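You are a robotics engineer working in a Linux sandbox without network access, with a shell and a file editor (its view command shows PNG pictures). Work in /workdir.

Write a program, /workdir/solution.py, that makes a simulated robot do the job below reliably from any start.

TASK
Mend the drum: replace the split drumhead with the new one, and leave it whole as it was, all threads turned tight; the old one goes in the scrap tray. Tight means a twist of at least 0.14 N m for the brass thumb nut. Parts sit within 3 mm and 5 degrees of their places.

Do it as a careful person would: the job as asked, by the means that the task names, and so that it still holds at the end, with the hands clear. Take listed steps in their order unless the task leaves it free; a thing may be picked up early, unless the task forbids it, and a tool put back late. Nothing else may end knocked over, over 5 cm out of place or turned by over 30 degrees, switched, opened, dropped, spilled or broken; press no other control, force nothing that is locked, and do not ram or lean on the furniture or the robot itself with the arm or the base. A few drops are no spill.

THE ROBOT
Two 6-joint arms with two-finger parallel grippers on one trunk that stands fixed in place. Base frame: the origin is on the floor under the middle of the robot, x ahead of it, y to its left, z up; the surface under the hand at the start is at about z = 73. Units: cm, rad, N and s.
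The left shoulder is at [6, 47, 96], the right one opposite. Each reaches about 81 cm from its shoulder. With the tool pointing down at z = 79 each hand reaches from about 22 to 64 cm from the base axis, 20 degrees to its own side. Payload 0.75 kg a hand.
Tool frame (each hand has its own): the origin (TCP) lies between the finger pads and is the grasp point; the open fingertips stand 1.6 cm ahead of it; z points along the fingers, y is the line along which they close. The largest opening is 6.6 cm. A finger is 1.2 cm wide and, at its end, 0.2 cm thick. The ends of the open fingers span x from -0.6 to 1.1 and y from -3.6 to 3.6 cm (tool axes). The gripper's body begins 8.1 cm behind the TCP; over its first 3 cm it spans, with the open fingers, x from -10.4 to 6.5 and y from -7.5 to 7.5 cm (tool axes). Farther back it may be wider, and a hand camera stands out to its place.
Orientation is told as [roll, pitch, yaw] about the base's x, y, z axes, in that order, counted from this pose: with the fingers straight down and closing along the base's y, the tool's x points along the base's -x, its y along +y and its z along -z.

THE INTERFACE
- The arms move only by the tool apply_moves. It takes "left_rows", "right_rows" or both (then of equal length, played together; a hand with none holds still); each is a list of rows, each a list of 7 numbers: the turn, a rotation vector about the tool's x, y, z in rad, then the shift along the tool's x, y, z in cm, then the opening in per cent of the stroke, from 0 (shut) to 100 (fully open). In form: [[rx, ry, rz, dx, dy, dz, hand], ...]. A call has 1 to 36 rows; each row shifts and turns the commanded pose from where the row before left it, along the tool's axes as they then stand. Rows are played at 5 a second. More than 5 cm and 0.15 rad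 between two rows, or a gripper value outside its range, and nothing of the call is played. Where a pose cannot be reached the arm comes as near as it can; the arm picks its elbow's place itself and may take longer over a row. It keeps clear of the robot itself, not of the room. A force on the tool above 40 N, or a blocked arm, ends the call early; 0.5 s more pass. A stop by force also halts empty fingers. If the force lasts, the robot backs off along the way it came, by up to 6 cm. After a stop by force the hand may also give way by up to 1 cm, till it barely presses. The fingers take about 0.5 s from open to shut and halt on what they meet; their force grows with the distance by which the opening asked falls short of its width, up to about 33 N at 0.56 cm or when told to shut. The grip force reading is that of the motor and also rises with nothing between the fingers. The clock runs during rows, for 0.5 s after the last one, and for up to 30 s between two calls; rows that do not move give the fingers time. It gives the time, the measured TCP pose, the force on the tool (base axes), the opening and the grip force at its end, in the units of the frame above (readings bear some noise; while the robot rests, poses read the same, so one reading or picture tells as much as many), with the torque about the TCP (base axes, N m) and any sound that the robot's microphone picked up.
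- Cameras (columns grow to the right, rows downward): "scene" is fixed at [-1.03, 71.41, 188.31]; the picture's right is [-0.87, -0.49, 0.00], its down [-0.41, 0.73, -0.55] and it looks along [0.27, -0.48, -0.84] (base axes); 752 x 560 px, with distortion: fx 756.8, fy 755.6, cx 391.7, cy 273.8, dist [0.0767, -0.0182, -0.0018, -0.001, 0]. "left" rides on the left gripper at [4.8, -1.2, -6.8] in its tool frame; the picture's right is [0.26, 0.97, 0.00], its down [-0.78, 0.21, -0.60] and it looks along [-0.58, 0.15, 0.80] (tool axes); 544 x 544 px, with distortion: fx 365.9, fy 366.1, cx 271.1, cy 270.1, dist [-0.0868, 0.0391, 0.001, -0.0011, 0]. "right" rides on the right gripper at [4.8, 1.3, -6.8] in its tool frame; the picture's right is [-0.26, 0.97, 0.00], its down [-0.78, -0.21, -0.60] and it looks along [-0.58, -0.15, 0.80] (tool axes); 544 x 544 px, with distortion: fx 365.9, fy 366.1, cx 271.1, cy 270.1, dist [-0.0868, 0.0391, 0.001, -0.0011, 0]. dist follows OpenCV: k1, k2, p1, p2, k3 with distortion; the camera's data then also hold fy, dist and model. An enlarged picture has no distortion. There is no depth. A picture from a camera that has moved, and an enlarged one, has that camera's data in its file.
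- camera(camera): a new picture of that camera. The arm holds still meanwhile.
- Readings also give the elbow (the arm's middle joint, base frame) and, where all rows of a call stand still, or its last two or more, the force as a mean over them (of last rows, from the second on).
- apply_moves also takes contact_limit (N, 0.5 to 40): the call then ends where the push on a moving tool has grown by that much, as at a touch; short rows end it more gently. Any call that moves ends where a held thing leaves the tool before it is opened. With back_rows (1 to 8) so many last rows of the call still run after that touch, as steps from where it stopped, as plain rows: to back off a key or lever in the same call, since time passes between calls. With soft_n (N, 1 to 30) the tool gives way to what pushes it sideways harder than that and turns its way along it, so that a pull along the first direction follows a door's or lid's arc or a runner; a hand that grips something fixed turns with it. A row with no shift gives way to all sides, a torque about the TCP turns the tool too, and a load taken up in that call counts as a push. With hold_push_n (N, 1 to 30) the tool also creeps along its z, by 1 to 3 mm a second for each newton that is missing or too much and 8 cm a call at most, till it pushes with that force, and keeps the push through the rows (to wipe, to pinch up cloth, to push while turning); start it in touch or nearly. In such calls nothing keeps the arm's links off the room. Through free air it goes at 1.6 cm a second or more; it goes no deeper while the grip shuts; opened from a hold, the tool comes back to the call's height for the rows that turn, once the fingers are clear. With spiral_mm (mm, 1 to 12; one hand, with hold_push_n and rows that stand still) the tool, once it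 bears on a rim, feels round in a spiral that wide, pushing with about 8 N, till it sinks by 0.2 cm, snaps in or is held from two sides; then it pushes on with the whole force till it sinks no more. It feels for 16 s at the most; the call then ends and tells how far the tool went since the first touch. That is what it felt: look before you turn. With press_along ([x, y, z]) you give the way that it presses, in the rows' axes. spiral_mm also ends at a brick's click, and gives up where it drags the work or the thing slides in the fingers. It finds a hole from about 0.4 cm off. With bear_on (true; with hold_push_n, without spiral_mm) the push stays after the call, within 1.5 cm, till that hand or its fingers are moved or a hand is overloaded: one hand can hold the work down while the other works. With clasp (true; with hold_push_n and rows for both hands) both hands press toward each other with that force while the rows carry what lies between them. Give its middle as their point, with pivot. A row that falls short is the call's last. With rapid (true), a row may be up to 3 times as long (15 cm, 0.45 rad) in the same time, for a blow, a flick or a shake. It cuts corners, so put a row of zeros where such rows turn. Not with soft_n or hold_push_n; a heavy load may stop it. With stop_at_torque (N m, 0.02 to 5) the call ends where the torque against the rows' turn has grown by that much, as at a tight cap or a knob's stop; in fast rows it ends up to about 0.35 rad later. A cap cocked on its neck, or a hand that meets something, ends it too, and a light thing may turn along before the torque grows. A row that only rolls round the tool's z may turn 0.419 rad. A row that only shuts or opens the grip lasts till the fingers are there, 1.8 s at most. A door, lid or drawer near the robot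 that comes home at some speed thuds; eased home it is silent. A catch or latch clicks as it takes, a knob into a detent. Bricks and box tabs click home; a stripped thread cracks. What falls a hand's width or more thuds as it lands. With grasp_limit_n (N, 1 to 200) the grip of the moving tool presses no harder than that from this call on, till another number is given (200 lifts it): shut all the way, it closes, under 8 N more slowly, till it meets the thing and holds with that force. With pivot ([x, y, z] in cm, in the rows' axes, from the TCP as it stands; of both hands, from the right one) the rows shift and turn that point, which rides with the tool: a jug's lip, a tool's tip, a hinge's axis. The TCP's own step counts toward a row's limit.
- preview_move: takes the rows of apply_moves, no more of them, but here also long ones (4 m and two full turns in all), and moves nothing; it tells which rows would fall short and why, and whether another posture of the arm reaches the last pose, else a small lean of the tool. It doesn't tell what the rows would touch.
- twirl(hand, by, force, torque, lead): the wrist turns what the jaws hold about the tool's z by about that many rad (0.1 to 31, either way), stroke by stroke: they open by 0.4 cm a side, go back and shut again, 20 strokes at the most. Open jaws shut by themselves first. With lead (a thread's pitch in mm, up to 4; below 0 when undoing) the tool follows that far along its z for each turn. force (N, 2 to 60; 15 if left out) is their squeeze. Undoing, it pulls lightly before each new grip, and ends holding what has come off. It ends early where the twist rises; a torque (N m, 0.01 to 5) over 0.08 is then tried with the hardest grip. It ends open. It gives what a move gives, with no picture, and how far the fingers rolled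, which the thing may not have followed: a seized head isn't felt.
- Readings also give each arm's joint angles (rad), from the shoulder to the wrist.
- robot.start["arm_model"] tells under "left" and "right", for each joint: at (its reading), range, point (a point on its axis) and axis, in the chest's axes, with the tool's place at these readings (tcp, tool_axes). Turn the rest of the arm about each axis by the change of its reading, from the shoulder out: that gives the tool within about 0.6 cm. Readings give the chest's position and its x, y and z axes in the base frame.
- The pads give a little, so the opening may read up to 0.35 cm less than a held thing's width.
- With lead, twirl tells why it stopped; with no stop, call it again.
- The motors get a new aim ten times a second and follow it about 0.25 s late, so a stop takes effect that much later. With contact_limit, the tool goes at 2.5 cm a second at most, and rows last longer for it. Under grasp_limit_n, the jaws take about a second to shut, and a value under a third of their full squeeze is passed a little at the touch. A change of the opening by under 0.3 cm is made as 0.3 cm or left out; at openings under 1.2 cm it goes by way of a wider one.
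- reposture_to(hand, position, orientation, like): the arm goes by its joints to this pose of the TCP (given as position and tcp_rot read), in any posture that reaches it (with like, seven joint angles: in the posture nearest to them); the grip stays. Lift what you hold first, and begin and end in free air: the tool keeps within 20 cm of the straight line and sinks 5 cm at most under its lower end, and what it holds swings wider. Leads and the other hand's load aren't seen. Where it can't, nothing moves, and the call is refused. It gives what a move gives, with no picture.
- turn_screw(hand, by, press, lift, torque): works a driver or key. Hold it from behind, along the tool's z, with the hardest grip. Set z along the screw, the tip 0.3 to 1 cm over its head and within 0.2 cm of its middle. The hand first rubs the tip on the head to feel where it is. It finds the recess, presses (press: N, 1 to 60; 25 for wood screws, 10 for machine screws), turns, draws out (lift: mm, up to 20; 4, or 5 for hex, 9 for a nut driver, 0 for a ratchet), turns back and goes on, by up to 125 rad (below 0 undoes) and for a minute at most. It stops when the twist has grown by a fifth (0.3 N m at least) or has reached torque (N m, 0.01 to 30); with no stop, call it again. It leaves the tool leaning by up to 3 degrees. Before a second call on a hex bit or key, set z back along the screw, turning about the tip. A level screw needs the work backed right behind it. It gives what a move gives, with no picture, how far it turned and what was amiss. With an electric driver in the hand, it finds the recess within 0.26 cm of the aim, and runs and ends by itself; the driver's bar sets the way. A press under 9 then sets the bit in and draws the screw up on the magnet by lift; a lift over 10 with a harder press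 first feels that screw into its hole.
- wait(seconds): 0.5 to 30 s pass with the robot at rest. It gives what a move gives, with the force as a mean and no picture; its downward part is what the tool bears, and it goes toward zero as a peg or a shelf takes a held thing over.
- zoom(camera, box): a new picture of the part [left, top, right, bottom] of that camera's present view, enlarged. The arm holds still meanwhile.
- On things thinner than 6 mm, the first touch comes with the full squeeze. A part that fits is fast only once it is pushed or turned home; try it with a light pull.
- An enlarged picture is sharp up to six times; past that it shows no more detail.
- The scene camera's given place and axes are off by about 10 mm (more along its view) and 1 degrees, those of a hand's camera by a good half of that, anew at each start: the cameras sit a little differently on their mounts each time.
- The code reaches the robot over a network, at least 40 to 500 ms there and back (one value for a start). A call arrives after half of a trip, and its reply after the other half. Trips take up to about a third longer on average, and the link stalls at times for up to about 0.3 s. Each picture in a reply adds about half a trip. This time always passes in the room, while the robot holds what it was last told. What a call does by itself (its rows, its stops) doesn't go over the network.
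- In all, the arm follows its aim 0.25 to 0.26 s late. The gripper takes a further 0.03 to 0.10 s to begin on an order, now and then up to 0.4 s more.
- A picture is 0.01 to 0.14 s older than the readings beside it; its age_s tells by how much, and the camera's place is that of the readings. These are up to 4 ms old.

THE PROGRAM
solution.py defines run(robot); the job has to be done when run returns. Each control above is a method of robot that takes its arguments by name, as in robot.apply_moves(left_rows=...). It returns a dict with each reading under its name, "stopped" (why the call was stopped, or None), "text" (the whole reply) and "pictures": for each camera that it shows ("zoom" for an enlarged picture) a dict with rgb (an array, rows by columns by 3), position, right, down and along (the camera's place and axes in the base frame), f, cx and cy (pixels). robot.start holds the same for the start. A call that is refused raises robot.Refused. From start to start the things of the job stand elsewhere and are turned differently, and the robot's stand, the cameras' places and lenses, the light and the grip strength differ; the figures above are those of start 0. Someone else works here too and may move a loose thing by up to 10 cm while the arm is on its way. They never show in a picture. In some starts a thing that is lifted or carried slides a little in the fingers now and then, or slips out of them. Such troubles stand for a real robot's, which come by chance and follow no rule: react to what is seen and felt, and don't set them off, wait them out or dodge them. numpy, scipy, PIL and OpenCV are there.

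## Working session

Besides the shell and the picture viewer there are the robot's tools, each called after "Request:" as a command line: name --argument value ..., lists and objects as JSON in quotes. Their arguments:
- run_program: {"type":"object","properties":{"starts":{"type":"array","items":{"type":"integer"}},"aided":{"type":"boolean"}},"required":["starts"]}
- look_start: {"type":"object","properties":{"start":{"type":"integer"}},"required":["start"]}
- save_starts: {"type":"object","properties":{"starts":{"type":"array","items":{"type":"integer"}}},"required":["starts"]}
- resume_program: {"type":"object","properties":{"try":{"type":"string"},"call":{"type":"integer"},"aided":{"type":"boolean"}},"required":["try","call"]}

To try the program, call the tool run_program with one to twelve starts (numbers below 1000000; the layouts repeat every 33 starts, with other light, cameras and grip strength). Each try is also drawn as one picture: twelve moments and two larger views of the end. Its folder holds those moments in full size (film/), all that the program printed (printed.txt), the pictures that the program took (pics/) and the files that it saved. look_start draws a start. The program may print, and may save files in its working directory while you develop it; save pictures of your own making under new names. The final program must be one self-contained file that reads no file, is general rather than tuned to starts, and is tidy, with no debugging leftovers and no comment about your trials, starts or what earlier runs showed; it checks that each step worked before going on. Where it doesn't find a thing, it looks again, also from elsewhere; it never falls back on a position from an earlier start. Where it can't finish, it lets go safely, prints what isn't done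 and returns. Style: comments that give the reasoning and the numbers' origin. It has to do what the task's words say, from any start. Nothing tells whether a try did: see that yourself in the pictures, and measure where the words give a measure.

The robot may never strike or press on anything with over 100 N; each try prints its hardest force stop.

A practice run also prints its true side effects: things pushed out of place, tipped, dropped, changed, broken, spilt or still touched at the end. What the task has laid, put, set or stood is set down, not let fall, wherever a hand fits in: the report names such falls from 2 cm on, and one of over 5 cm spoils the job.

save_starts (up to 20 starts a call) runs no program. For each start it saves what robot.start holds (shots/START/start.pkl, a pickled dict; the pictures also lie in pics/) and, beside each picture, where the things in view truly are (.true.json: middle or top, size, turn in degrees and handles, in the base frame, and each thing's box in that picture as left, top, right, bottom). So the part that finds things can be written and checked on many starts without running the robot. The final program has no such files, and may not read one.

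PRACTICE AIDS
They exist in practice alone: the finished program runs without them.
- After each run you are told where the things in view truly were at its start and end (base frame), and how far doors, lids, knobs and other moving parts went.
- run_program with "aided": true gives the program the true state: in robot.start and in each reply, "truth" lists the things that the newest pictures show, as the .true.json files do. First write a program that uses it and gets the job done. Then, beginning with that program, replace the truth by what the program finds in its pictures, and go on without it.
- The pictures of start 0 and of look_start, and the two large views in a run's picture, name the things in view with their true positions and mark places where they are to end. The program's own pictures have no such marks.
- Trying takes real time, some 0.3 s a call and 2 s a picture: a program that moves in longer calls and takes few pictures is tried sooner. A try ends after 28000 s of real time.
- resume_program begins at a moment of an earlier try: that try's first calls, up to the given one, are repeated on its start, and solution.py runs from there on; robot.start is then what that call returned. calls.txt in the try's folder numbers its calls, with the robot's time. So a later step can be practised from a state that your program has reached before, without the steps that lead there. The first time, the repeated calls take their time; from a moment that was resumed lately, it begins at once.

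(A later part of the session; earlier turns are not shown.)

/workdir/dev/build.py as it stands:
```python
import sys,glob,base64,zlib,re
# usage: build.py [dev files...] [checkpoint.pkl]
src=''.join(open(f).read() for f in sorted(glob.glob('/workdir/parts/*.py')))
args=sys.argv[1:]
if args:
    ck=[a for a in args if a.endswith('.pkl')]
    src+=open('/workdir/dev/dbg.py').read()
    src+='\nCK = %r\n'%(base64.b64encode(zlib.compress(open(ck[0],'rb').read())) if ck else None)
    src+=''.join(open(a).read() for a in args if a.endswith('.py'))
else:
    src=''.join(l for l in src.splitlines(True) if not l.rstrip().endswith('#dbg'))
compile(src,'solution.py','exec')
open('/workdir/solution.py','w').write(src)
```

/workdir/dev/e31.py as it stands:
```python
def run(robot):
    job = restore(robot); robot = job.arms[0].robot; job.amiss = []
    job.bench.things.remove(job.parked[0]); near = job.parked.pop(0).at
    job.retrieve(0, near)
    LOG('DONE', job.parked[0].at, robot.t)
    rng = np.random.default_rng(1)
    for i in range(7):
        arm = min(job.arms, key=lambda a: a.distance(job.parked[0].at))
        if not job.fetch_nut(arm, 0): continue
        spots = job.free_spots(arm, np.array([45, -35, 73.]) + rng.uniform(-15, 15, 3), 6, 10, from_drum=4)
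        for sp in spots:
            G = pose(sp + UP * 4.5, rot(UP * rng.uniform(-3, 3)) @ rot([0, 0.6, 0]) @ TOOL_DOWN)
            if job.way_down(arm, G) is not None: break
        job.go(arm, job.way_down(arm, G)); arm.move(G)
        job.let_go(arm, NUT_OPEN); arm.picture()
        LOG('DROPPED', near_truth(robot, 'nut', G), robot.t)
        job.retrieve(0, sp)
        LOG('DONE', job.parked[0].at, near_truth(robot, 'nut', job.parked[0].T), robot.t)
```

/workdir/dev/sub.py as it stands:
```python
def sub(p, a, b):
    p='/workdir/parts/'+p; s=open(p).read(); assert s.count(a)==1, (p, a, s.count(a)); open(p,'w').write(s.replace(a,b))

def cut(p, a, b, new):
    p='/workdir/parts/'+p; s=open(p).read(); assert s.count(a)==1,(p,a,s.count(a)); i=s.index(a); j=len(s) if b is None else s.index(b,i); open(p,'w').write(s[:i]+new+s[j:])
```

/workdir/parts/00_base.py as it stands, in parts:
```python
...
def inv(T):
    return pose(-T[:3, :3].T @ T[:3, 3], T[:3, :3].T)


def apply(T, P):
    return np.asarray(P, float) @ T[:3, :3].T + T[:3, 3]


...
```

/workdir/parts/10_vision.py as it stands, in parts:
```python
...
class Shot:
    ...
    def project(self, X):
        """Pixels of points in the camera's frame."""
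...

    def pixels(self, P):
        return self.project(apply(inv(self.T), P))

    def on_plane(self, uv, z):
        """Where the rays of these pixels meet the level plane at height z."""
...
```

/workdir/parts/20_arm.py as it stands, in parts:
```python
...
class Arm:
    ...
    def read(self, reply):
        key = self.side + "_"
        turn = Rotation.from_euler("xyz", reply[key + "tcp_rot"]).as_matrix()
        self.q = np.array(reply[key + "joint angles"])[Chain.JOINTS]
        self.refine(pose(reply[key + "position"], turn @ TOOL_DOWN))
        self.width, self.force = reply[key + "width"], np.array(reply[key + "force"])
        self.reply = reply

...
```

```bash
cd /workdir && cat parts/70*.py parts/80*.py parts/90*.py
```

```text
# ---------------------------------------------------------------- the hoop

HOOP_CORNERS = np.array([heading(a) * EAR_END + UP * RING_TOP for a in np.arange(12) * math.pi / 6])
STUD_RISE = STUD_TOP - RING_TOP  # how high the hoop stands where its ears rest on the studs


class Hoops(Nuts):

    def __init__(self, robot):
        super().__init__(robot)
        self.hoop = None  # where it lies while it is neither seated on the drum nor in a hand

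    def hoop_grips(self, T):
        """The arms and wall grips that reach a hoop at T, the handiest first: near the arm's own
        shoulder, and so that the hand stands off to its own side and leaves the view to the other."""
        def cost(option):
            arm, G = option[0], T @ option[1]
            return (arm.distance(G[:3, 3]) - 0.6 * arm.sign * (G[1, 3] - T[1, 3])
                    + abs(wrap(arm.toward(G[:3, 3]) - bearing(-G[:3, 0]))))
        return sorted((o for o in self.wall_grips() if self.followed(o[0], [T @ o[1]])), key=cost)

    def hoop_place(self, arm, grip):
        """A free place on the table where this grip can lay the hoop, or None."""
        G = self.drum.T @ grip
        for spot in self.free_spots(arm, heading(arm.sign * 0.9) * 75, EAR_END + 2, HOOP_OUT + 3, HOOP_IN)[::5]:
            turn = arm.toward(spot) - arm.toward(self.drum.at)
            T = flat(spot[0], spot[1], TABLE - RING_TOP, bearing(self.drum.T[:3, 0]) + turn)
            if self.followed(arm, [T @ grip]) and self.bench.clearance(apply(T @ grip, GRIPPER)) > 2:
                return T
        return None

    def leave_hoop(self, arm, T):
        """Let go of the hoop, or note that it has slipped out, at about the pose T."""
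        z = TABLE + STUD_RISE / 2 if self.drum.gap(T[:3, 3]) < 0 else TABLE - RING_TOP
        self.hoop = Thing(levelled(T, z), EAR_END, z + HOOP_TOP - TABLE)
        self.bench.things.append(self.hoop)
        self.let_go(arm, WALL_OPEN)

    def take_hoop(self):
        """Lift the hoop, off the drum or the table, by a grip that reaches both. Returns the arm and
        its tool's pose in the hoop's frame."""
        for _ in range(5):
            if self.hoop_on:
                self.locate(self.drum, self.drum_shape, "drum")
                thing, shape, looseness = self.drum, self.drum_shape, {}
            else:  # one that has slipped may lie askew on the studs
                thing, shape, looseness = self.hoop, HOOP, dict(tilt=0.04, rise=0.5)
                T = self.locate(thing, shape, "hoop", tilt=0.06, rise=1.0)[0]
                thing.T = levelled(T, T[2, 3])
            on_drum = self.drum.gap(thing.at) < 0
            arm, grip = next(((arm, grip) for arm, grip in self.hoop_grips(self.drum.T)
                              if self.followed(arm, [thing.T @ grip])
                              and (not on_drum or self.hoop_place(arm, grip) is not None)), (None, None))
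            if arm is None:
                raise Trouble("there is no way for a hand to carry the hoop")
            if not self.grip_wall(arm, thing, shape, grip, **looseness):
                continue
            if not self.hoop_on:
                self.bench.things.remove(thing)
            grip, self.hoop_on, self.drum.top = inv(thing.T) @ arm.T, False, STUD_TOP
            stopped = arm.rise(2.5, 0.4) or arm.rise(3)
            LOG('lifted', arm.width, brief(arm.robot, 'hoop', 'shell'))  #dbg
            if holds_wall(arm) and not stopped:
                arm.load = apply(inv(grip), HOOP_CORNERS)
                return arm, grip
            if holds_wall(arm):
                arm.move(thing.T @ grip, step=0.4)
            self.leave_hoop(arm, thing.T)
        raise Trouble("the hoop could not be lifted")

    def lay_hoop(self, arm, grip):
        """Lay the held hoop on the table; False where it slipped out over the drum."""
        place = self.hoop_place(arm, grip)
        if place is None:
            raise Trouble("there is no room on the table for the hoop")
        G = place @ downward(grip[:3, 3], bearing(-grip[:3, 0]))
        self.go(arm, arm.posture(shifted(G, UP * 5)), pace=0.7)
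        if holds_wall(arm):
            arm.move(shifted(G, UP * 0.8), step=1.2)
            arm.move(shifted(G, -UP * 0.2), step=0.25)
        LOG('laid', arm.width, (arm.T @ inv(grip))[:3, 3], brief(arm.robot, 'hoop', 'shell'))  #dbg
        self.leave_hoop(arm, arm.T @ inv(grip))
        return self.drum.gap(self.hoop.at) > EAR_END

    def park_hoop(self):
        if not any(self.lay_hoop(*self.take_hoop()) for _ in range(3)):
            raise Trouble("the hoop could not be laid aside")

    def see_hoop(self, arm, grip, drum):
        """The free hand's view of the held hoop over the drum: the tool's pose in the hoop's frame
        and the drum's pose, each None where it is not to be seen."""
        shot = self.watched(arm)
        hoop = match_turned(shot, HOOP, arm.T @ inv(grip), grip[:3, 3], 0.25, tilt=0.03, rise=0.4)
        fit = fit_edges([shot], self.drum_shape, drum, [1, 1, 0.02, 0.002, 0.002, 0.1], (6, 4), cover=(HOOP, hoop.T))
        keep(shot, 'hoop', (HOOP, hoop.T)); LOG('see hoop', round(hoop.share, 2), round(fit.share, 2), untwist(inv(fit.T) @ hoop.T), untwist(inv(drum) @ fit.T), brief(arm.robot, 'hoop', 'shell'))  #dbg
        return (inv(hoop.T) @ arm.T if hoop.share > SEEN else None,
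                levelled(fit.T, drum[2, 3]) if fit.share > 0.6 else None)

    def lower_hoop(self, arm, grip, drum):
        """Lower the ears onto the studs; False where they stay on top. The holes clear the studs
        by under 2 mm, and the arm errs most along its reach, so the hoop is swept to and fro that
        way while it sinks. It is not pressed: it could wedge on the head."""
        G = drum @ grip
        reach, middle = heading(arm.toward(G[:3, 3])), apply(inv(grip), UP * RING_TOP)
        arm.move(shifted(G, UP * (STUD_RISE + 0.4)), step=0.3)
        arm.settle(shifted(G, UP * (STUD_RISE + 0.3)), (0.12, 0.12, 0.25), 0.005, tries=4, point=middle)
        sweep = [reach * a + UP * z for a, z in ((-0.3, 1.35), (0.3, 1.1), (-0.3, 0.9), (0.3, 0.75), (0, 0.7))]
        circle = [heading(a) * 0.3 + UP * 0.7 for a in np.arange(1, 9) * math.pi / 4] + [UP * 0.7]
        for way in (sweep, circle):
            arm.move(*[shifted(G, d) for d in way], step=0.15, touching=True)
            LOG('lowered', untwist(inv(drum) @ arm.T @ inv(grip)), arm.force, brief(arm.robot, 'hoop', 'shell', 'new'))  #dbg
            if arm.T[2, 3] - G[2, 3] < STUD_RISE - 0.25:
                return True
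        return False

    def set_hoop(self, arm, grip):
        """Let the held hoop down over the studs. Where that fails it is laid aside again, for a
        fresh look at the drum and a fresh grip."""
        self.watch(arm, [shifted(self.drum.T @ grip, UP * z) for z in (0, 7)])
        drum = self.drum_in(self.watched(arm))
        if drum is not None:
            self.go(arm, arm.posture(shifted(drum @ grip, UP * 6)), pace=0.7, company=True)
        for _ in range(4):
            if drum is None or not holds_wall(arm):
                break
            arm.move(shifted(drum @ grip, UP * (STUD_RISE + 1.2)), step=0.6)
            seen, drum = self.see_hoop(arm, grip, drum)
            if seen is None or drum is None:
                break
            grip = seen
            if self.lower_hoop(arm, grip, drum) and holds_wall(arm):
                self.let_go(arm, WALL_OPEN)
                self.hoop_on, self.drum.T, self.drum.top = True, levelled(drum, TABLE), EAR_TOP + NUT_H + THREAD
                return True
            arm.rise(1.5, 0.4)
        if holds_wall(arm):
            arm.rise(3)
            self.lay_hoop(arm, grip)
        else:
            self.leave_hoop(arm, arm.T @ inv(grip))
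        return False

    def put_hoop_on(self):
        for _ in range(4):
            if self.drum.gap(self.hoop.at) > 0:
                self.locate(self.drum, self.drum_shape, "drum")
            if self.set_hoop(*self.take_hoop()):
                return
        raise Trouble("the hoop does not go over the studs")

    def hoop_seat(self):
        """How far the hoop's highest side stands over its seat, and the way toward that side."""
        T, shot = self.locate(self.drum, self.drum_shape, "drum", tilt=0.03)
        T = fit_edges([shot], HOOP, T, [1, 1, 1, 0.05, 0.05, 0.1], (8, 4, 3)).T
        LOG('seat', round(T[2, 3] - TABLE, 2), round(lean_of(T), 3), brief(self.arms[0].robot, 'hoop', 'new', 'shell'))  #dbg
        return T[2, 3] - TABLE + HOOP_IN * lean_of(T), -unit(T[:3, 2] * [1, 1, 0])

    def nudge_hoop(self, way):
        """Push the hoop that way with one open finger, till the drum slides along a little."""
        for arm, grip in self.hoop_grips(self.drum.T):
            G = shifted(self.drum.T @ grip, UP * 0.3)
            across, q = G[:3, 1] @ way, arm.posture(shifted(G, UP * 4))
            if abs(across) > 0.9 and q is not None:
                self.go(arm, q, WALL_OPEN)
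                arm.move(G, step=1.0)
                arm.move(shifted(G, np.sign(across) * G[:3, 1] * 1.8), G, step=0.3)
                arm.move(shifted(G, UP * 4), step=1.5)
                return

    def drum_in(self, shot):
        """The drum's pose as this picture tells it, or None where it has been moved."""
        fit = match([shot], self.drum_shape, self.drum.T)
        LOG('drum in', round(fit.share, 2), untwist(inv(self.drum.T) @ fit.T))  #dbg
        return levelled(fit.T, fit.T[2, 3]) if fit.share > SEEN - 0.1 else None


# ---------------------------------------------------------------- the nuts, back on

TOUCH = 0.05       # a nut is first run down to this far over its ear
TIGHT = 0.14       # N m, from the task
WRIST_DRAG = 0.05  # what the wrist reads while it turns a free nut
STUD_FREE = STUD_TOP - EAR_TOP
# A nut finds its stud from 1 mm off; after a miss the aim moves by about that much (tool axes).
AIMS = np.array([(0.04, 0, 0), (0.04, 0, 0), (0.15, 0, 0), (-0.07, 0, 0)])


class Tightening(Heads):

    def bare_stud(self, arm, k):
        """Take the held nut over stud k, high enough for the camera to see the ear past it.
        Returns the ear's pose about the stud, or None."""
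        ear = self.drum.T @ flat(*stud(k)[:2], EAR_TOP, k * math.pi / 3)
        q = arm.posture(arm.upright(ear[:3, 3] + UP * (5.3 + TIP), math.pi / 2) @ pose([-0.6, 0, 0]))
        if q is None:
            return None
        self.go(arm, q)
        shot = arm.picture()
        if not self.held_nut(arm, shot):
            return None
        fit = match([arm.masked(shot)], EAR, ear, tilt=0.002, rise=0.15, step=0.12)
        keep(shot, 'ear', (EAR, fit.T)); LOG('ear', round(fit.share, 2), fit.count, untwist(inv(ear) @ fit.T))  #dbg
        if fit.share < 0.65 or fit.count < 30:
            return None
        found = search_edges([shot], STUD_END, fit.T, lattice((0.2, 0.02), (0.2, 0.02)), blur=0.7)
        end = fit_edges([shot], STUD_END, found, [0.1, 0.1, 0.01, 0.002, 0.002, 1e-4], (2, 2))
        keep(shot, 'stud', (STUD_END, end.T)); LOG('stud', round(end.share, 2), end.count, untwist(inv(fit.T) @ end.T)[:3])  #dbg
        self.drum.T = shifted(self.drum.T, (fit.T - ear)[:3, 3] * [1, 1, 0])
        return (end if end.share > 0.6 else fit).T

    def start_nut(self, arm, k, aside):
        """Set the held nut on stud k, aiming so far aside, and give it its first turn; False where it
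        did not go on. It is first turned backward under a light push: held a little off the wrist's
        axis, it goes round in a small circle and drops on where it has just missed."""
        ear = self.bare_stud(arm, k)
        if ear is None:
            if holds_nut(arm):
                self.locate(self.drum, self.drum_shape, "drum", arm)
            return False

        def height():
            return apply(arm.T, arm.nut)[2] - ear[2, 3]

        top = arm.plumb(ear[:3, 3] + UP * STUD_FREE) @ pose(aside - arm.nut)
        onward = arm.sinking(arm.nut)[1]
        arm.move(shifted(top, -onward * 1.3), step=1.0)
        arm.move(shifted(top, -onward * 0.6), step=0.3)
        arm.settle(shifted(top, -onward * 0.45), (0.06, 0.06, 0.2), point=arm.nut, onward=onward)
        arm.sink(height() - THREAD - 0.1)
        h1, o1 = height(), apply(inv(top), apply(arm.T, arm.nut))[:2] - arm.nut[:2]  #dbg
        arm.roll(-ROLL - arm.rolled, pace=0.25)
        h2 = height()  #dbg
        arm.sink(max(height() - THREAD + 0.1, 0.1))
        LOG('on stud', arm.side, aside[:2], o1, 'h', np.array([h1, h2, height()]), arm.nut, near_truth(arm.robot, 'nut', arm.T))  #dbg
        if height() < STUD_FREE - 0.1 and holds_nut(arm):
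            stopped = arm.roll(ROLL - arm.rolled, stop_at_torque=0.1)
            LOG('first turn', stopped, round(height(), 2), near_truth(arm.robot, 'nut', arm.T))  #dbg
            if self.nut_is_fast(arm, k) is not False and holds_nut(arm):
                self.nuts[k], arm.load = THREAD - PITCH / 2, NOTHING
                self.wind_back(arm, -ROLL)
                return True
        arm.rise(2, 0.4)
        return False

    def run_down(self, arm, k):
        """With the open fingers about the nut: turn it down till it all but touches the ear. Any
        farther, and a nut with none opposite it would lever the hoop up."""
        for _ in range(10):
            ear = self.gauge_nut(arm, k)
            if ear is not None and self.nuts[k] < TOUCH + 0.02:
                return True
            if ear is None or not self.pinch_nut(arm, k, ear, RUN_FORCE):
                return False
            before, wanted = arm.rolled, (self.nuts[k] - TOUCH) / PITCH * 2 * math.pi
            stopped = arm.roll(min(wanted, ROLL - before), stop_at_torque=0.07)
            LOG('run', round(self.nuts[k], 3), bool(stopped), round(arm.rolled - before, 2), arm.reply[arm.side + '_moment'][2], arm.width, near_truth(arm.robot, 'nut', arm.T), brief(arm.robot, 'shell', 'hoop'))  #dbg
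            self.nuts[k] -= PITCH * (arm.rolled - before) / (2 * math.pi)
            if not holds_nut(arm):
                return False
            if self.nuts[k] < TOUCH + (PITCH if stopped else 0.02):
                return True
            self.wind_back(arm, -ROLL)
        return False

    def put_nut_on(self, arm, k):
        """Fetch stud k's nut and run it down; False where that has to be tried again."""
        if k in self.nuts:
            if not self.straddle(arm, k, -ROLL):
                return False
        elif not self.fetch_nut(arm, k):
            return False
        elif not any(holds_nut(arm) and self.start_nut(arm, k, aside) for aside in AIMS):
            if holds_nut(arm):
                self.park_nut(arm, k)  # for a fresh grip
            else:
                self.nuts[k] = THREAD
                self.give_up_on(arm, k)
            return False
        if not self.run_down(arm, k):
            self.give_up_on(arm, k)
            return False
        self.let_go(arm, NUT_OPEN)
        return True

    def put_nuts_on(self):
        for _ in range(24):
            self.locate(self.drum, self.drum_shape, "drum")
            hands = {k: self.arms for k in self.nuts if self.nuts[k] > TOUCH + PITCH}
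            hands.update({k: [a for a in self.arms if a.distance(nut.at) < REACH] for k, nut in self.parked.items()})
            if not hands:
                return
            if not self.in_reach(hands):
                self.bring_in_reach(hands)
                continue
            k, arm = self.in_reach(hands)[-1]  # the drum creeps, and the farthest may get out of reach
            LOG('#### nut on', k, arm.side, arm.robot.t)  #dbg
            self.put_nut_on(arm, k)
            checkpoint(self, f'nut {k} on')  #dbg
        raise Trouble("a nut does not go on")

    @staticmethod
    def turn_home(arm):
        """Turn a seated nut on in short jerks, till the wrist has held the twist asked for three
        times. A stop on torque is no use here: the wrist overshoots, comes back and undoes the nut."""
        felt = 0
        for _ in range(7):
            if arm.roll(0.18) or not holds_nut(arm):
                return False
            felt += arm.reply[arm.side + "_moment"][2] > TIGHT + WRIST_DRAG
            LOG('  jerk', round(arm.rolled, 3), arm.reply[arm.side + "_moment"][2], arm.width, rel_yaw(arm))  #dbg
            if felt == 3:
                return True
        return False

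    def tighten(self, arm, k):
        """Turn a nut to its seat with the light grip, then home with the hard one. It is also tight
        where the whole drum turns along on the table, which takes about 0.2 N m."""
        if not self.straddle(arm, k, -ROLL):
            return False
        seated = tight = False
        for _ in range(5):
            ear = self.gauge_nut(arm, k)
            if ear is None or not self.pinch_nut(arm, k, ear, HARD if seated else RUN_FORCE):
                break
            if self.nuts[k] < -0.25:
                raise Trouble("a nut finds nothing to bear on")
            if seated:
                tight = self.turn_home(arm)
                break
            before = arm.rolled
            seated = bool(arm.roll(ROLL - before, pace=0.3, stop_at_torque=0.07))
            LOG('seat', seated, round(self.nuts[k], 3), round(arm.rolled - before, 2), arm.width, rel_yaw(arm))  #dbg
            self.nuts[k] -= PITCH * (arm.rolled - before) / (2 * math.pi)
            self.wind_back(arm, -ROLL)
        self.let_go(arm, NUT_OPEN)
        before = self.drum.T
        self.locate(self.drum, self.drum_shape, "drum")
        LOG('along', tight, round(bearing((inv(self.drum.T) @ before)[:3, 0]), 2))  #dbg
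        return tight or (seated and bearing((inv(self.drum.T) @ before)[:3, 0]) > 0.45)

    def tighten_nuts(self):
        self.locate(self.drum, self.drum_shape, "drum")
        slack = set(range(6))
        for _ in range(18):
            hands = {k: self.arms for k in slack}
            if not self.in_reach(hands):
                self.bring_in_reach(hands)
                continue
            k, arm = self.in_reach(hands)[-1]
            LOG('#### tighten', k, arm.side, arm.robot.t)  #dbg
            if self.tighten(arm, k):
                slack.remove(k)
            if not slack:
                return
        raise Trouble("a nut does not get tight")


# ---------------------------------------------------------------- the job

class Job(Tightening):

    def put_drum_back(self):
        self.shift_drum(self.drum_home.T)

    def withdraw(self):
        for arm in self.arms:
            self.go(arm, self.home(arm), STROKE)


def run(robot):
    robot = Rec(robot)  #dbg
    job = Job(robot)
    steps = [("look over the table", job.survey),
             ("take the nuts off", job.take_nuts_off),
             ("make room for the hands", job.make_room),
             ("lift the hoop off", job.park_hoop),
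             ("lay the split head in the scrap tray", job.scrap_old_head),
             ("seat the new head", job.seat_new_head),
             ("put the hoop back", job.fit_hoop),
             ("put the nuts back", job.put_nuts_on),
             ("tighten the nuts", job.tighten_nuts),
             ("put the drum back in its place", job.put_drum_back),
             ("clear the hands", job.withdraw)]
    for i, (name, step) in enumerate(steps):
        LOG('########', name, robot.t)  #dbg
        try:
            step()
        except (Trouble, robot.Refused) as trouble:
            print(f"Stopped: {trouble}. Not done: {'; '.join(name for name, _ in steps[i:])}.")
            return
        checkpoint(job, 'STEP ' + name)  #dbg
    print("; ".join(["The drum is mended"] + job.amiss) + ".")
```

```bash
cd /workdir && cat parts/75*.py; cat dev/dbg.py dev/show.sh dev/none.py
```

```text
# ---------------------------------------------------------------- the drumheads
# A head is too wide for the jaws, so it is taken from the side, between its ring's foot and its
# skin. Poses here are told in a level frame under the head, with x along the hand's way in.

DIP = 0.61      # the hand's slope on its way in: its rail then clears nuts and tray by a centimetre
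ALIGNED = 0.09  # once squeezed, the head turns until the hand slopes this much against it
SAGGED = -0.1   # and this much where its far side hangs free
TILT = 0.21     # a head slopes this much as it leaves the shell or meets it
GAP = (-0.2, -0.1, 0, 0.1, 0.2)  # the fingers pass between two studs at these angles from midway
EDGE_OPEN = 3.9
EDGE_FORCE = 13
OLD_DEPTH, NEW_DEPTH = 0.7, 1.2  # of the lower pad under the ring; 0.7 stops 2 mm short of the shell
HEAD_CORNERS = np.array([heading(a) * RING_R + UP * RING_FOOT for a in np.arange(12) * math.pi / 6])


def sideways(r, z, dip, side, width):
    """The tool pose with the lower fingertip r short of the middle, at height z."""
    along, x = rot([0, dip, 0])[:, 0], np.array([0.0, side, 0.0])
    middle = np.array([-r, 0, z]) + rot([0, dip, 0])[:, 2] * width / 2
    return pose(middle - TIP * along - PAD_MIDDLE * x, np.c_[x, np.cross(along, x), along])


def edge_grip(dip, side, depth):
    """The tool pose with the lower pad under the ring by `depth` and the upper tip on the skin."""
    width = (SKIN - RING_FOOT + depth * math.sin(dip)) / math.cos(dip)
    return sideways(RING_R - depth * math.cos(dip), RING_FOOT - depth * math.sin(dip), dip, side, width)


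def tilted(angle, r, z):
    """A head raised at its near side, about a level line r beyond its middle and at height z."""
    return pose([r, 0, z], rot([0, angle, 0])) @ pose([-r, 0, -z])


def holds_head(arm):
    return 0.3 < arm.width < 3.0 and arm.opening == 0


def lifting_way(side, depth, support):
    """Over the start, the start, the grip, then up: the head pivots on its support's far rim
    while the hand levels out, and is pushed on a little so that its far ring does not hook the rim."""
    G = edge_grip(DIP, side, depth)
    start = shifted(G, [-2.8 - depth, 0, 0])
    rising = [pose([on, 0, 0]) @ tilted(TILT * t, support, SHELL_TOP) @ edge_grip(DIP + t * t * (ALIGNED - DIP), side, depth)
              for t, on in ((0.35, 0.0), (0.7, 0.25), (1.0, 0.7))]
    return [shifted(start, UP * 6), start, G, *rising, shifted(rising[-1], [0.6, 0, 1.5]), shifted(rising[-1], [0.6, 0, 5])]


def turning_way(side, by):
    """In to the grip as for lifting, round the drum's axis, and out again."""
    way_in = lifting_way(side, OLD_DEPTH, SHELL_R)[:3]
    return [flat(0, 0, 0, -by / 2) @ T for T in way_in] + [flat(0, 0, 0, by / 2) @ T for T in way_in[::-1]]


def tray_way(side):
    """Over the tray, down till the far edge is on its floor, then the open hand lowers the near
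    edge, steep enough for the tray's rim, and draws out."""
    floor = pose([1.0, 0, TRAY_FLOOR - RING_FOOT])
    G = floor @ tilted(0.45, RING_R, RING_FOOT) @ edge_grip(ALIGNED, side, OLD_DEPTH)
    low = [sideways(r, z, dip, side, 3.0) for r, z, dip in ((5.9, 4.2, 0.7), (6.6, 1.9, 0.82), (8.2, 3.0, 0.82))]
    return [shifted(G, UP * 6), shifted(G, UP * 0.8), G, *low, shifted(low[-1], UP * 7)]


def seating_way(side):
    """Over the shell, the far ring down beyond its rim and drawn back against it; then the open
    hand draws its lower fingertip out over the near rim, and the ring slides down off it."""
    G = tilted(TILT, SHELL_R, SHELL_TOP) @ edge_grip(ALIGNED, side, NEW_DEPTH)
    low = [sideways(r, z, dip, side, 4.6) for r, z, dip in ((7.4, 6.15, 0.36), (8.6, 6.0, 0.5), (11.5, 6.0, 0.55))]
    return [shifted(G, [1.3, 0, 6.5]), shifted(G, [1.3, 0, 4.0]), shifted(G, [1.1, 0, 0]),
            shifted(G, [-0.1, 0, 0]), *low, shifted(low[-1], UP * 7)]


class Heads(Hoops):

    def way_in(self, arm, base, way, between_studs, least=0.3):
        """The frame, turned about `base`, in which this arm can go the way with the most room;
        returns that room (at most 2.5 cm, less a cost for awkward postures) and the frame."""
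        if between_studs:
            yaws = np.add.outer((np.arange(6) + 0.5) * math.pi / 3, between_studs).ravel()
        else:
            yaws = np.arange(0, 2 * math.pi, 0.13)
        options = []
        for yaw in yaws:
            frame = base @ flat(0, 0, 0, yaw)
            across = abs(wrap(bearing(frame[:3, 0]) - arm.toward(base[:3, 3])))
            poses = [frame @ T for T in way]
            room = min(2.5, *(self.bench.clearance(apply(T, GRIPPER)) for T in poses))
            wrist = arm.distance(apply(poses[2], -UP * 20))
            if room > least and wrist < REACH + 3:
                options.append((room - 0.8 * abs(across - 0.9) - 0.02 * wrist, yaw, frame, poses))
        for score, _, frame, poses in sorted(options, reverse=True):
            if arm.through(poses) is not None:
                return score, frame
        return -np.inf, None

    def plan_carry(self, source, least=0.3):
        """How to carry the old head from the drum to the tray, or the new one from its rest to the
        drum: the arm, the side its camera is on, and the frames at both ends; or None."""
        goal, laying, depth, support = ((self.tray, tray_way, OLD_DEPTH, SHELL_R) if source is self.drum else
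                                        (self.drum, seating_way, NEW_DEPTH, REST_R))
        options = [(-np.inf, 0, None)]
        for arm in self.arms:
            for side in (1, -1):
                a, A = self.way_in(arm, source.T, lifting_way(side, depth, support), GAP * (source is self.drum), least)
                if A is not None:
                    b, B = self.way_in(arm, goal.T, laying(side), GAP * (goal is self.drum), least)
                    options.append((a + b, -len(options), (arm, side, A, B)))
        return max(options)[2]

    def make_room(self):
        """While the hoop still gives a handle on the drum: turn it, and shift it if need be, so
        that a hand has a way in between two studs for each head."""
        def roomy(T, least):
            self.drum.T = T
            return all(self.plan_carry(source, least) for source in (self.new_head, self.drum))

        self.drum.top = HOOP_TOP
        for _ in range(3):
            self.locate(self.drum, self.drum_shape, "drum")
            now, places = self.drum.T, self.drum_places()
            if roomy(now, 0.6):
                return
            shifts = [p - now[:2, 3] for p in places if not (p % 3).any()]
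            moves = sorted([(0, 0, turn) for turn in (-0.5, -0.25, 0.25, 0.5)]
                           + [(*d, turn) for d in shifts for turn in (-0.35, 0, 0.35)],
                           key=lambda m: norm(m[:2]) + 8 * abs(m[2]))
            goals = (shifted(now @ flat(0, 0, 0, turn), [x, y, 0]) for x, y, turn in moves[:90] if norm((x, y, 8 * turn)) > 1.9)
            goal = next((T for T in goals if roomy(T, 0.9)), None)
            self.drum.T = now
            LOG('make room', None if goal is None else untwist(inv(now) @ goal))  #dbg
            if goal is None:
                return
            self.shift_drum(goal)

    def grip_edge(self, arm, thing, shape, frame, way, force):
        """Close on a head's edge. Returns the frame as seen from close by, or None where the head
        was not there."""
        yaw = bearing(frame[:3, 0])
        self.go(arm, arm.through([frame @ T for T in way]), EDGE_OPEN)
        arm.move(frame @ way[1], step=1.5)
        T = self.close_look(arm.look(), thing, shape, step=0.15, tilt=0.015, rise=0.5)
        if T is None:
            arm.move(frame @ way[0])
            return None
        # Tilt errors of this view grow with distance, so go by where it shows the near edge.
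        edge = apply(T, (rot(-UP * bearing(T[:3, 0])) @ heading(yaw)) * -RING_R + UP * RING_FOOT)
        frame = flat(*(edge + heading(yaw) * RING_R - UP * RING_FOOT), yaw)
        arm.settle(frame @ way[1], (0.5, 0.25, 0.5), tries=2)
        arm.move(frame @ way[2], step=0.6)
        arm.settle(frame @ way[2], (0.3, 0.2, 0.12), point=UP * TIP)
        arm.hand(0, force)
        LOG('edge', arm.width, untwist(inv(frame @ way[2]) @ arm.T), brief(arm.robot, 'head', 'shell'))  #dbg
        return frame

    def lift_head(self, arm, thing, shape, frame, way):
        """Take a head by its edge and lift it; False where it was not there or is not held."""
        frame = self.grip_edge(arm, thing, shape, frame, way, EDGE_FORCE)
        if frame is None:
            return False
        way = [frame @ T for T in way]
        if holds_head(arm):
            stopped = arm.move(*way[3:7], step=0.5, turn=0.05)
            LOG('raised', arm.width, untwist(inv(way[6]) @ arm.T), brief(arm.robot, 'head', 'shell'))  #dbg
            stopped = stopped or arm.move(way[7], step=0.8)
            LOG('lifted', arm.width, brief(arm.robot, 'head', 'shell', 'rest'))  #dbg
            if holds_head(arm) and not stopped:
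                return True
        if holds_head(arm):
            arm.move(*way[5:1:-1], step=0.5, turn=0.05)
        if arm.width > 0.3:
            arm.hand(EDGE_OPEN)
        arm.move(shifted(arm.T, -3.5 * frame[:3, 0]), step=0.6)
        arm.rise(5)
        return False

    def take_old_head(self):
        """Returns the arm that holds it and its way into the tray."""
        for _ in range(4):
            self.locate(self.tray, TRAY, "tray")
            self.locate(self.drum, self.drum_shape, "drum")
            arm, side, A, B = self.plan_carry(self.drum) or [None] * 4
            if arm is None:
                raise Trouble("there is no room for a hand to take the old head to the tray")
            LOG('old head', arm.side, side, bearing(A[:3, 0]), bearing(B[:3, 0]))  #dbg
            if self.lift_head(arm, self.drum, self.drum_shape, A, lifting_way(side, OLD_DEPTH, SHELL_R)):
                self.head_on, arm.load = False, apply(inv(edge_grip(SAGGED, side, OLD_DEPTH)), HEAD_CORNERS)
                return arm, side, B
            self.centre_head()
        raise Trouble("the old head could not be lifted")

    def scrap_old_head(self):
        arm, side, frame = self.take_old_head()
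        way = [frame @ T for T in tray_way(side)]
        self.go(arm, arm.through(way), pace=0.6)
        shot = arm.look(); fit = match([shot], TRAY, self.tray.T); keep(shot, 'trayc', (TRAY, fit.T)); LOG('tray from hand', round(fit.share, 2), fit.count, untwist(inv(self.tray.T) @ fit.T))  #dbg
        if holds_head(arm):
            arm.move(way[1], step=1.0)
            arm.move(way[2], step=0.3)
            LOG('in tray', arm.width, brief(arm.robot, 'split'))  #dbg
            arm.hand(3.0)
            for T in way[3:6]:
                arm.move(T, step=0.5, turn=0.05)
            arm.move(way[6], step=1.5)
        arm.load = NOTHING
        head = Thing(levelled(self.tray.T, TABLE + TRAY_FLOOR - RING_FOOT), RING_R, 0.0)
        T = self.locate(head, HEAD, "old head", step=0.3, tilt=0.1, rise=0.5)[0]
        LOG('old head lies', lean_of(T), self.tray.gap(apply(T, UP * SKIN)), brief(arm.robot, 'split', 'tray'))  #dbg
        if lean_of(T) > 0.1 or self.tray.gap(apply(T, UP * SKIN)) > -RING_R + 1:
            self.amiss.append("the old head does not lie flat in the tray")

    def take_new_head(self):
        """Returns the arm that holds it, the side its camera is on, and its frame at the drum."""
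        for _ in range(4):
            self.locate(self.new_head, HEAD, "new head")
            self.locate(self.drum, self.drum_shape, "drum")
            arm, side, A, B = self.plan_carry(self.new_head) or [None] * 4
            if arm is None:
                raise Trouble("there is no room for a hand to take the new head to the drum")
            LOG('new head', arm.side, side, bearing(A[:3, 0]), bearing(B[:3, 0]))  #dbg
            if self.lift_head(arm, self.new_head, HEAD, A, lifting_way(side, NEW_DEPTH, REST_R)):
                self.new_head.half = REST_R  # what stays behind
                arm.load = apply(inv(edge_grip(SAGGED, side, NEW_DEPTH)), HEAD_CORNERS)
                return arm, side, B
        raise Trouble("the new head could not be lifted")

    def seat_new_head(self):
        arm, side, frame = self.take_new_head()
        grip, way = edge_grip(ALIGNED, side, NEW_DEPTH), seating_way(side)
        for _ in range(3):
            self.watch(arm, [frame @ T for T in way])
            drum = self.drum_in(self.other(arm).look())
            if drum is not None:
                break
            self.locate(self.drum, self.drum_shape, "drum", self.other(arm))
            frame = self.way_in(arm, self.drum.T, way, GAP)[1]
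            if frame is None:
                raise Trouble("there is no room for the hand beside the drum")
        else:
            raise Trouble("the drum is not to be seen")
        frame = flat(*drum[:3, 3], bearing(frame[:3, 0]))
        self.go(arm, arm.through([frame @ T for T in way]), pace=0.6, company=True)
        if holds_head(arm):
            arm.move(frame @ way[1], step=0.8)
            off = self.head_offset(arm, grip, frame)
            way = [frame @ shifted(T, -off if i < 4 else off * [0, -1, 0]) for i, T in enumerate(way)]
            arm.settle(way[1], (0.2, 0.3, 0.3), 0.01, tries=3, point=apply(inv(grip), UP * SKIN))
            arm.move(way[2], step=0.3)
            arm.move(way[3], step=0.3)
            arm.hand(3.0)
            for T in way[4:7]:
                arm.move(T, step=0.3, turn=0.04, width=4.6)
            arm.move(way[7], step=1.5)
        arm.load = NOTHING
        checkpoint(self, 'head laid')  #dbg
        self.centre_head()

    def head_offset(self, arm, grip, frame):
        """How far the free hand sees the held head from where it should be, in the frame's axes. The
        far side sags until the shell bears it, so this goes by the near edge, and sideways by the middle."""
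        shot = self.watched(arm)
        fit = match([shot], HEAD, arm.T @ inv(grip), step=0.25, tilt=0.1, rise=1.0)
        keep(shot, 'whead', (HEAD, fit.T)); LOG('head seen', fit.share, fit.count, untwist(grip @ inv(arm.T) @ fit.T), brief(arm.robot, 'new', 'shell'))  #dbg
        points = [[-RING_R, 0, RING_FOOT], UP * SKIN]
        near, middle = apply(inv(frame) @ fit.T, points) - apply(inv(frame) @ arm.T @ inv(grip), points)
        return np.array([near[0], middle[1], near[2]]) * (fit.share > 0.6)

    def centre_head(self):
        """A head that lies off the middle rides on the shell's rim and hangs low on the side where
        it juts out. Pushed in from there, it drops over the rim."""
        for _ in range(6):
            head = Thing(self.drum.T, RING_R, SKIN)
            T, shot = self.locate(head, HEAD, "drumhead", step=0.25, tilt=0.15, rise=1.0)
            middle = apply(T, UP * SKIN)
            LOG('centre', lean_of(T), middle, brief(self.arms[0].robot, 'new', 'shell'))  #dbg
            if lean_of(T) < 0.035 and middle[2] < TABLE + SKIN + 0.35:
                self.head_on = True
                return
            low = unit(T[:3, 2] * [1, 1, 0])
            guess = flat(*(middle - 0.7 * low)[:2], TABLE, bearing(self.drum.T[:3, 0]))
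            shell = match_turned(shot, SHELL, guess, ORIGIN, 0.17, cover=(HEAD, T))
            keep(shot, 'shell', (SHELL, shell.T)); LOG('shell', shell.share, shell.count, shell.T[:3, 3], low)  #dbg
            self.drum.T = levelled(shell.T, TABLE) if shell.share > 0.6 else guess
            self.push_head(T, low, np.clip((middle - self.drum.at) @ low, 0.3, 3.0) + 0.4)
        raise Trouble("a drumhead does not sit on the shell")

    def turn_head(self, by):
        """Turn the seated head a little on the shell."""
        self.locate(self.drum, self.drum_shape, "drum")
        options = [(*self.way_in(arm, self.drum.T, turning_way(side, by), (-0.1, 0, 0.1)), arm, side)
                   for arm in self.arms for side in (1, -1)]
        _, frame, arm, side = max(options, key=lambda option: option[0])
        way = turning_way(side, by)
        if frame is not None:
            frame = self.grip_edge(arm, self.drum, self.drum_shape, frame, way, 5)
        if frame is not None:
            arm.move(frame @ way[3], step=0.3)
            LOG('turned', arm.width, brief(arm.robot, 'new', 'shell'))  #dbg
            arm.hand(EDGE_OPEN)
            arm.move(frame @ way[4], step=0.6)
            arm.move(frame @ way[5], step=1.5)

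    def fit_hoop(self):
        """The hoop is a close fit on the head and may catch on its edge. A push toward the high
        side frees it. Where it doesn't, the two are out of round against each other, which a
        small turn of the head puts right."""
        for _ in range(6):
            self.put_hoop_on()
            for pushes_left in (2, 1, 0):
                height, way = self.hoop_seat()
                if height < 0.15:
                    return
                if pushes_left:
                    self.nudge_hoop(way)
            checkpoint(self, 'hoop caught')  #dbg
            self.park_hoop()
            self.turn_head(0.19)
        raise Trouble("the hoop does not go down on the head")

    def push_head(self, T, low, by):
        """Push the head at T in from the side `low` with the shut fingers, clear of the studs."""
        from_stud = wrap(bearing(low) - bearing(self.drum.T[:3, 0]), math.pi / 3)
        out = heading(bearing(low) - from_stud + math.copysign(max(abs(from_stud), 0.26), from_stud))
        tip = apply(T, UP * RING_FOOT + RING_R * unit(out @ T[:3, :3] * [1, 1, 0])) + 0.4 * out - 0.1 * UP
        for lean in (0.0, 0.15, 0.3, 0.45, 0.6):
            for arm in sorted(self.arms, key=lambda a: a.distance(tip)):
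                R = rot(np.cross(heading(arm.toward(tip)), UP) * lean) @ downward(tip, bearing(-out))[:3, :3]
                G = pose(tip - R[:, 2] * TIP, R)
                way = [shifted(G, d) for d in (low * 0.9 + UP * 5, low * 0.9, -low * by, low * 0.9 + UP * 5)]
                q = arm.through(way)
                if q is not None:
                    self.go(arm, q, 0.0)
                    arm.move(way[1], step=1.0)
                    arm.settle(way[1], (0.3, 0.3, 0.2), tries=2)
                    arm.move(way[2], step=0.25, touching=True)
                    LOG('push', arm.side, lean, by, untwist(inv(way[2]) @ arm.T), brief(arm.robot, 'new', 'shell'))  #dbg
                    arm.move(shifted(arm.T, low + 2 * UP), step=0.5)
                    arm.move(way[3], step=1.5)
                    return
        raise Trouble("a drumhead lies askew, out of reach")


import pickle, sys, time, os
np.set_printoptions(precision=3, suppress=True, linewidth=190)
class Rec:
    """Development wrapper: counts calls, keeps a log."""
    def __init__(s, robot, n=0):
        s._r, s.n, s.start, s.Refused = robot, n, robot.start, robot.Refused
        s.t = 0; s.truth = robot.start.get('truth')
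    def __getattr__(s, name):
        f = getattr(s._r, name)
        def g(**k):
            r = f(**k); s.n += 1; s.t = r.get('time_s', s.t); s.truth = r.get('truth', s.truth)
            extra = [l for l in r['text'].split('\n') if not l.startswith(('time_s', 'left_', 'right_', 'chest', 'taken', 'stops so far')) and 'joints allow' not in l and 'times; it' not in l]
            if r['stopped'] or extra: LOG('   call', s.n, name, '|', r['stopped'], '|', ' / '.join(extra))
            return r
        return g
    def __getstate__(s): return {}
    def __setstate__(s, d): pass
def LOG(*a):
    with open('log.txt', 'a') as f: print(*a, file=f)
NP = [0]
def keep(shot, name, *draw):
    NP[0] += 1
    k = 1
    im = shot.rgb[:, :, ::-1].copy()
    for outline, T in draw:
        for u in edge_samples(shot, outline, T)[0]:
            im[int(round(u[1])), int(round(u[0]))] = (0, 255, 0)
    name = name.replace(' ', '')
    cv2.imwrite(f'k{NP[0]:03d}_{name}.jpg', im, [cv2.IMWRITE_JPEG_QUALITY, 93])
    d = {a: b for a, b in shot.__dict__.items() if a not in ('light', 'warmth', 'planes')}
    pickle.dump((d, [T for _, T in draw]), open(f'k{NP[0]:03d}_{name}.pkl', 'wb'))
    with open('log.txt', 'a') as f: f.write(f'[{NP[0]}] ')
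def things(robot, name):
    return [t for t in (robot.truth or []) if name in t['name']]
def brief(robot, *names):
    return ' ; '.join(f"{t['name'][-9:]} {t['centre']} y{t['yaw']} t{t['tilt']}" for n in names for t in things(robot, n) if 'centre' in t)
import types, base64, zlib
def _register():
    m = types.ModuleType(__name__); m.__dict__.update(globals()); sys.modules[__name__] = m
def near_truth(robot, name, T):
    t = [t for t in things(robot, name) if 'centre' in t]
    t = min(t, key=lambda t: norm(np.array(t['centre'][:2]) - T[:2, 3])) if t else None
    return t and f"{t['centre']} y{t['yaw']} t{t['tilt']}"
def checkpoint(job, note=''):
    _register(); robot = job.arms[0].robot
    replies = [a.reply for a in job.arms]
    for a in job.arms: a.reply = {k: v for k, v in a.reply.items() if k not in ('pictures', 'truth')}
    pickle.dump((job, robot.n), open(f'ck{robot.n:04d}.pkl', 'wb'))
    LOG('== checkpoint', robot.n, 't', robot.t, note)
def restore(robot):
    _register()
    job, n = pickle.loads(zlib.decompress(base64.b64decode(CK)))
    robot = Rec(robot, n)
    for a in job.arms: a.robot = robot
    return job
def TRIM(side, *a):
    with open('trim.txt', 'a') as f: print(side, *np.round(np.concatenate(a) * 1000, 2), file=f)
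def rel_yaw(arm):
    robot = arm.robot
    if not robot.truth: return ''
    robot.camera(camera=arm.side)
    t = [t for t in things(robot, 'nut') if 'centre' in t]; s = things(robot, 'shell')
    if not t or not s: return ''
    t = min(t, key=lambda t: norm(np.array(t['centre'][:2]) - arm.T[:2, 3]))
    return f"rel {wrap(t['yaw'] - s[0]['yaw'], 360)} shell {s[0]['yaw']}"
#!/bin/bash
# usage: show.sh run [extra grep -v pattern]
cut -c1-220 /workdir/runs/$1/log.txt | grep -v "^go\|None | stops so far\|settled${2:+\\|$2}" | sed 's/ drum hoop/ H/g; s/rum shell/S/g; s/ drumhead/D/g; s/  */ /g'
```

```bash
cd /workdir && python3 - <<'E'
exec(open('/workdir/dev/sub.py').read())
sub('10_vision.py', '''    def pixels(self, P):
        return self.project(apply(inv(self.T), P))

''', '')
s=open('dev/e31.py').read()
s=s.replace("job.amiss = []\n","job.amiss = []\n    for k in [k for k, v in job.parked.items() if v is None]:\n        del job.parked[k]; job.nuts[k] = 0.6\n    job.bench.things = [t for t in job.bench.things if t is not None]\n",1)
open('dev/e31.py','w').write(s)
E
grep -n "pixels(" parts/*.py dev/dbg.py; python3 dev/build.py dev/e31.py runs/048_start6/ck0316.pkl && python3 dev/lint.py | tail -5
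```

```text
undefined set()
unused {'run'}
unknown attrs set()
long lines [1088, 1196, 1206, 1218, 1434, 1549, 1682, 1710, 1881, 1897, 1941, 2005, 2007, 2088, 2156, 2223, 2296, 2332, 2359, 2381, 2531, 2555, 2586]
```

Request:
resume_program --try "048_start6" --call 316 --aided true

```text
start 6: the program crashed; ended at 691 s after 28 calls; force stops 0; side effects: none; picture: runs/052_start6/film.png
truly, at the start (base frame, cm): blue drum shell middle [39.8, -9.4, 76.2], turned -113.0 degrees; drum hoop middle [39.8, -9.4, 79.0], turned -113.0 degrees; new drumhead middle [45.0, -38.2, 77.5], turned -72.0 degrees; brass thumb nut middle [41.1, -19.8, 79.5], turned -113.0 degrees; brass thumb nut middle [49.4, -13.5, 79.5], turned -113.0 degrees; brass thumb nut middle [48.1, -3.2, 79.5], turned -113.0 degrees; brass thumb nut middle [38.5, 0.9, 79.5], turned -113.0 degrees; brass thumb nut middle [30.2, -5.4, 79.5], turned -113.0 degrees; brass thumb nut middle [31.5, -15.7, 79.5], turned -113.0 degrees; split drumhead middle [39.8, -9.4, 78.0], turned -113.0 degrees; drum scrap top [39.5, 26.1, 73.4], turned -81.0 degrees; scrap tray middle [39.5, 26.1, 74.4], turned -81.0 degrees
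truly, at the end (base frame, cm): blue drum shell middle [32.7, -19.7, 76.2], turned -76.0 degrees; drum hoop middle [32.7, -19.7, 78.9], turned -76.0 degrees; new drumhead middle [44.9, -38.3, 77.5], turned -72.0 degrees; brass thumb nut middle [51.8, -27.1, 74.2], turned 30.0 degrees; brass thumb nut middle [67.2, -50.8, 74.1], turned -156.0 degrees; brass thumb nut middle [35.5, -9.7, 79.5], turned -76.0 degrees; brass thumb nut middle [31.8, -41.4, 74.2], turned -86.0 degrees; brass thumb nut middle [30.1, -36.2, 74.2], turned -46.0 degrees; brass thumb nut middle [29.8, -29.7, 80.0], turned -26.0 degrees; split drumhead middle [32.7, -19.7, 78.0], turned -76.0 degrees; drum scrap top [39.5, 26.1, 73.4], turned -81.0 degrees; chalk carton middle [83.5, -61.0, 74.2], turned -87.0 degrees; drum leaflet middle [71.6, -18.9, 86.3], turned -76.0 degrees; scrap tray middle [39.5, 26.1, 74.4], turned -81.0 degrees
Traceback (most recent call last):
  File "solution.py", line 2593, in run
    job.retrieve(0, near)
    ~~~~~~~~~~~~^^^^^^^^^
  File "solution.py", line 1621, in retrieve
    near = self.right_nut(*rest)
  File "solution.py", line 1577, in right_nut
    raise Trouble("a stray nut cannot be gripped")
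<run_path>.Trouble: a stray nut cannot be gripped
```

```bash
cd /workdir && dev/show.sh 052_start6 "close\|held" | cut -c1-260; ls runs/052_start6/*.jpg
```

```text
!! retrieve 0 [ 58.477 -41.903 73. ]
[1] locate drum 0.93 337 [ 0.081 -0.053 -0.124 -0. -0.006 -0.003]
[2] spot [ 58.477 -41.903 73. ] [array([ 58.671, -43.431, 73. ])]
[3] go right [ 57.573 -41.464 81.44 ] rise 3 4 2.0
[4] see nut [array([1.49, 0. , 0. ]), array([1.38, 3.14, 0. ])] [1.83 1.57 4.84] [ 59.12 -43.99 73. ] [58.6, -43.7, 74.1] y3.0 t90
stray grip right 1.5707963267948966 4.843288674284264 0.7 0 2.07 [58.4, -43.8, 78.3] y9.0 t90
set down [ 0.082 -0.105 -0.008] [-4.7 3.2 4.4]
stray set [ 39. -52. 73.] 0.17079632679489665 [31.8, -41.4, 74.2] y-86.0 t0
[5] locate drum 0.92 335 [ 0.006 0.026 -0.151 0. -0.006 -0. ]
[6] spot [ 39. -52. 73.] [array([ 66.848, -49.908, 73. ])]
[7] go right [ 64.346 -47.955 80.797] rise 0 1 2.0
[8] see nut [array([1.46, 0. , 0. ]), array([1.36, 3.14, 0. ])] [1.82 1.57 2.09] [ 67.59 -49.9 73. ] [67.2, -50.8, 74.1] y-156.0 t90
runs/052_start6/k001_drum.jpg
runs/052_start6/k002_spot.jpg
runs/052_start6/k003_stray.jpg
runs/052_start6/k004_stray.jpg
runs/052_start6/k005_drum.jpg
runs/052_start6/k006_spot.jpg
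runs/052_start6/k007_stray.jpg
runs/052_start6/k008_stray.jpg
```

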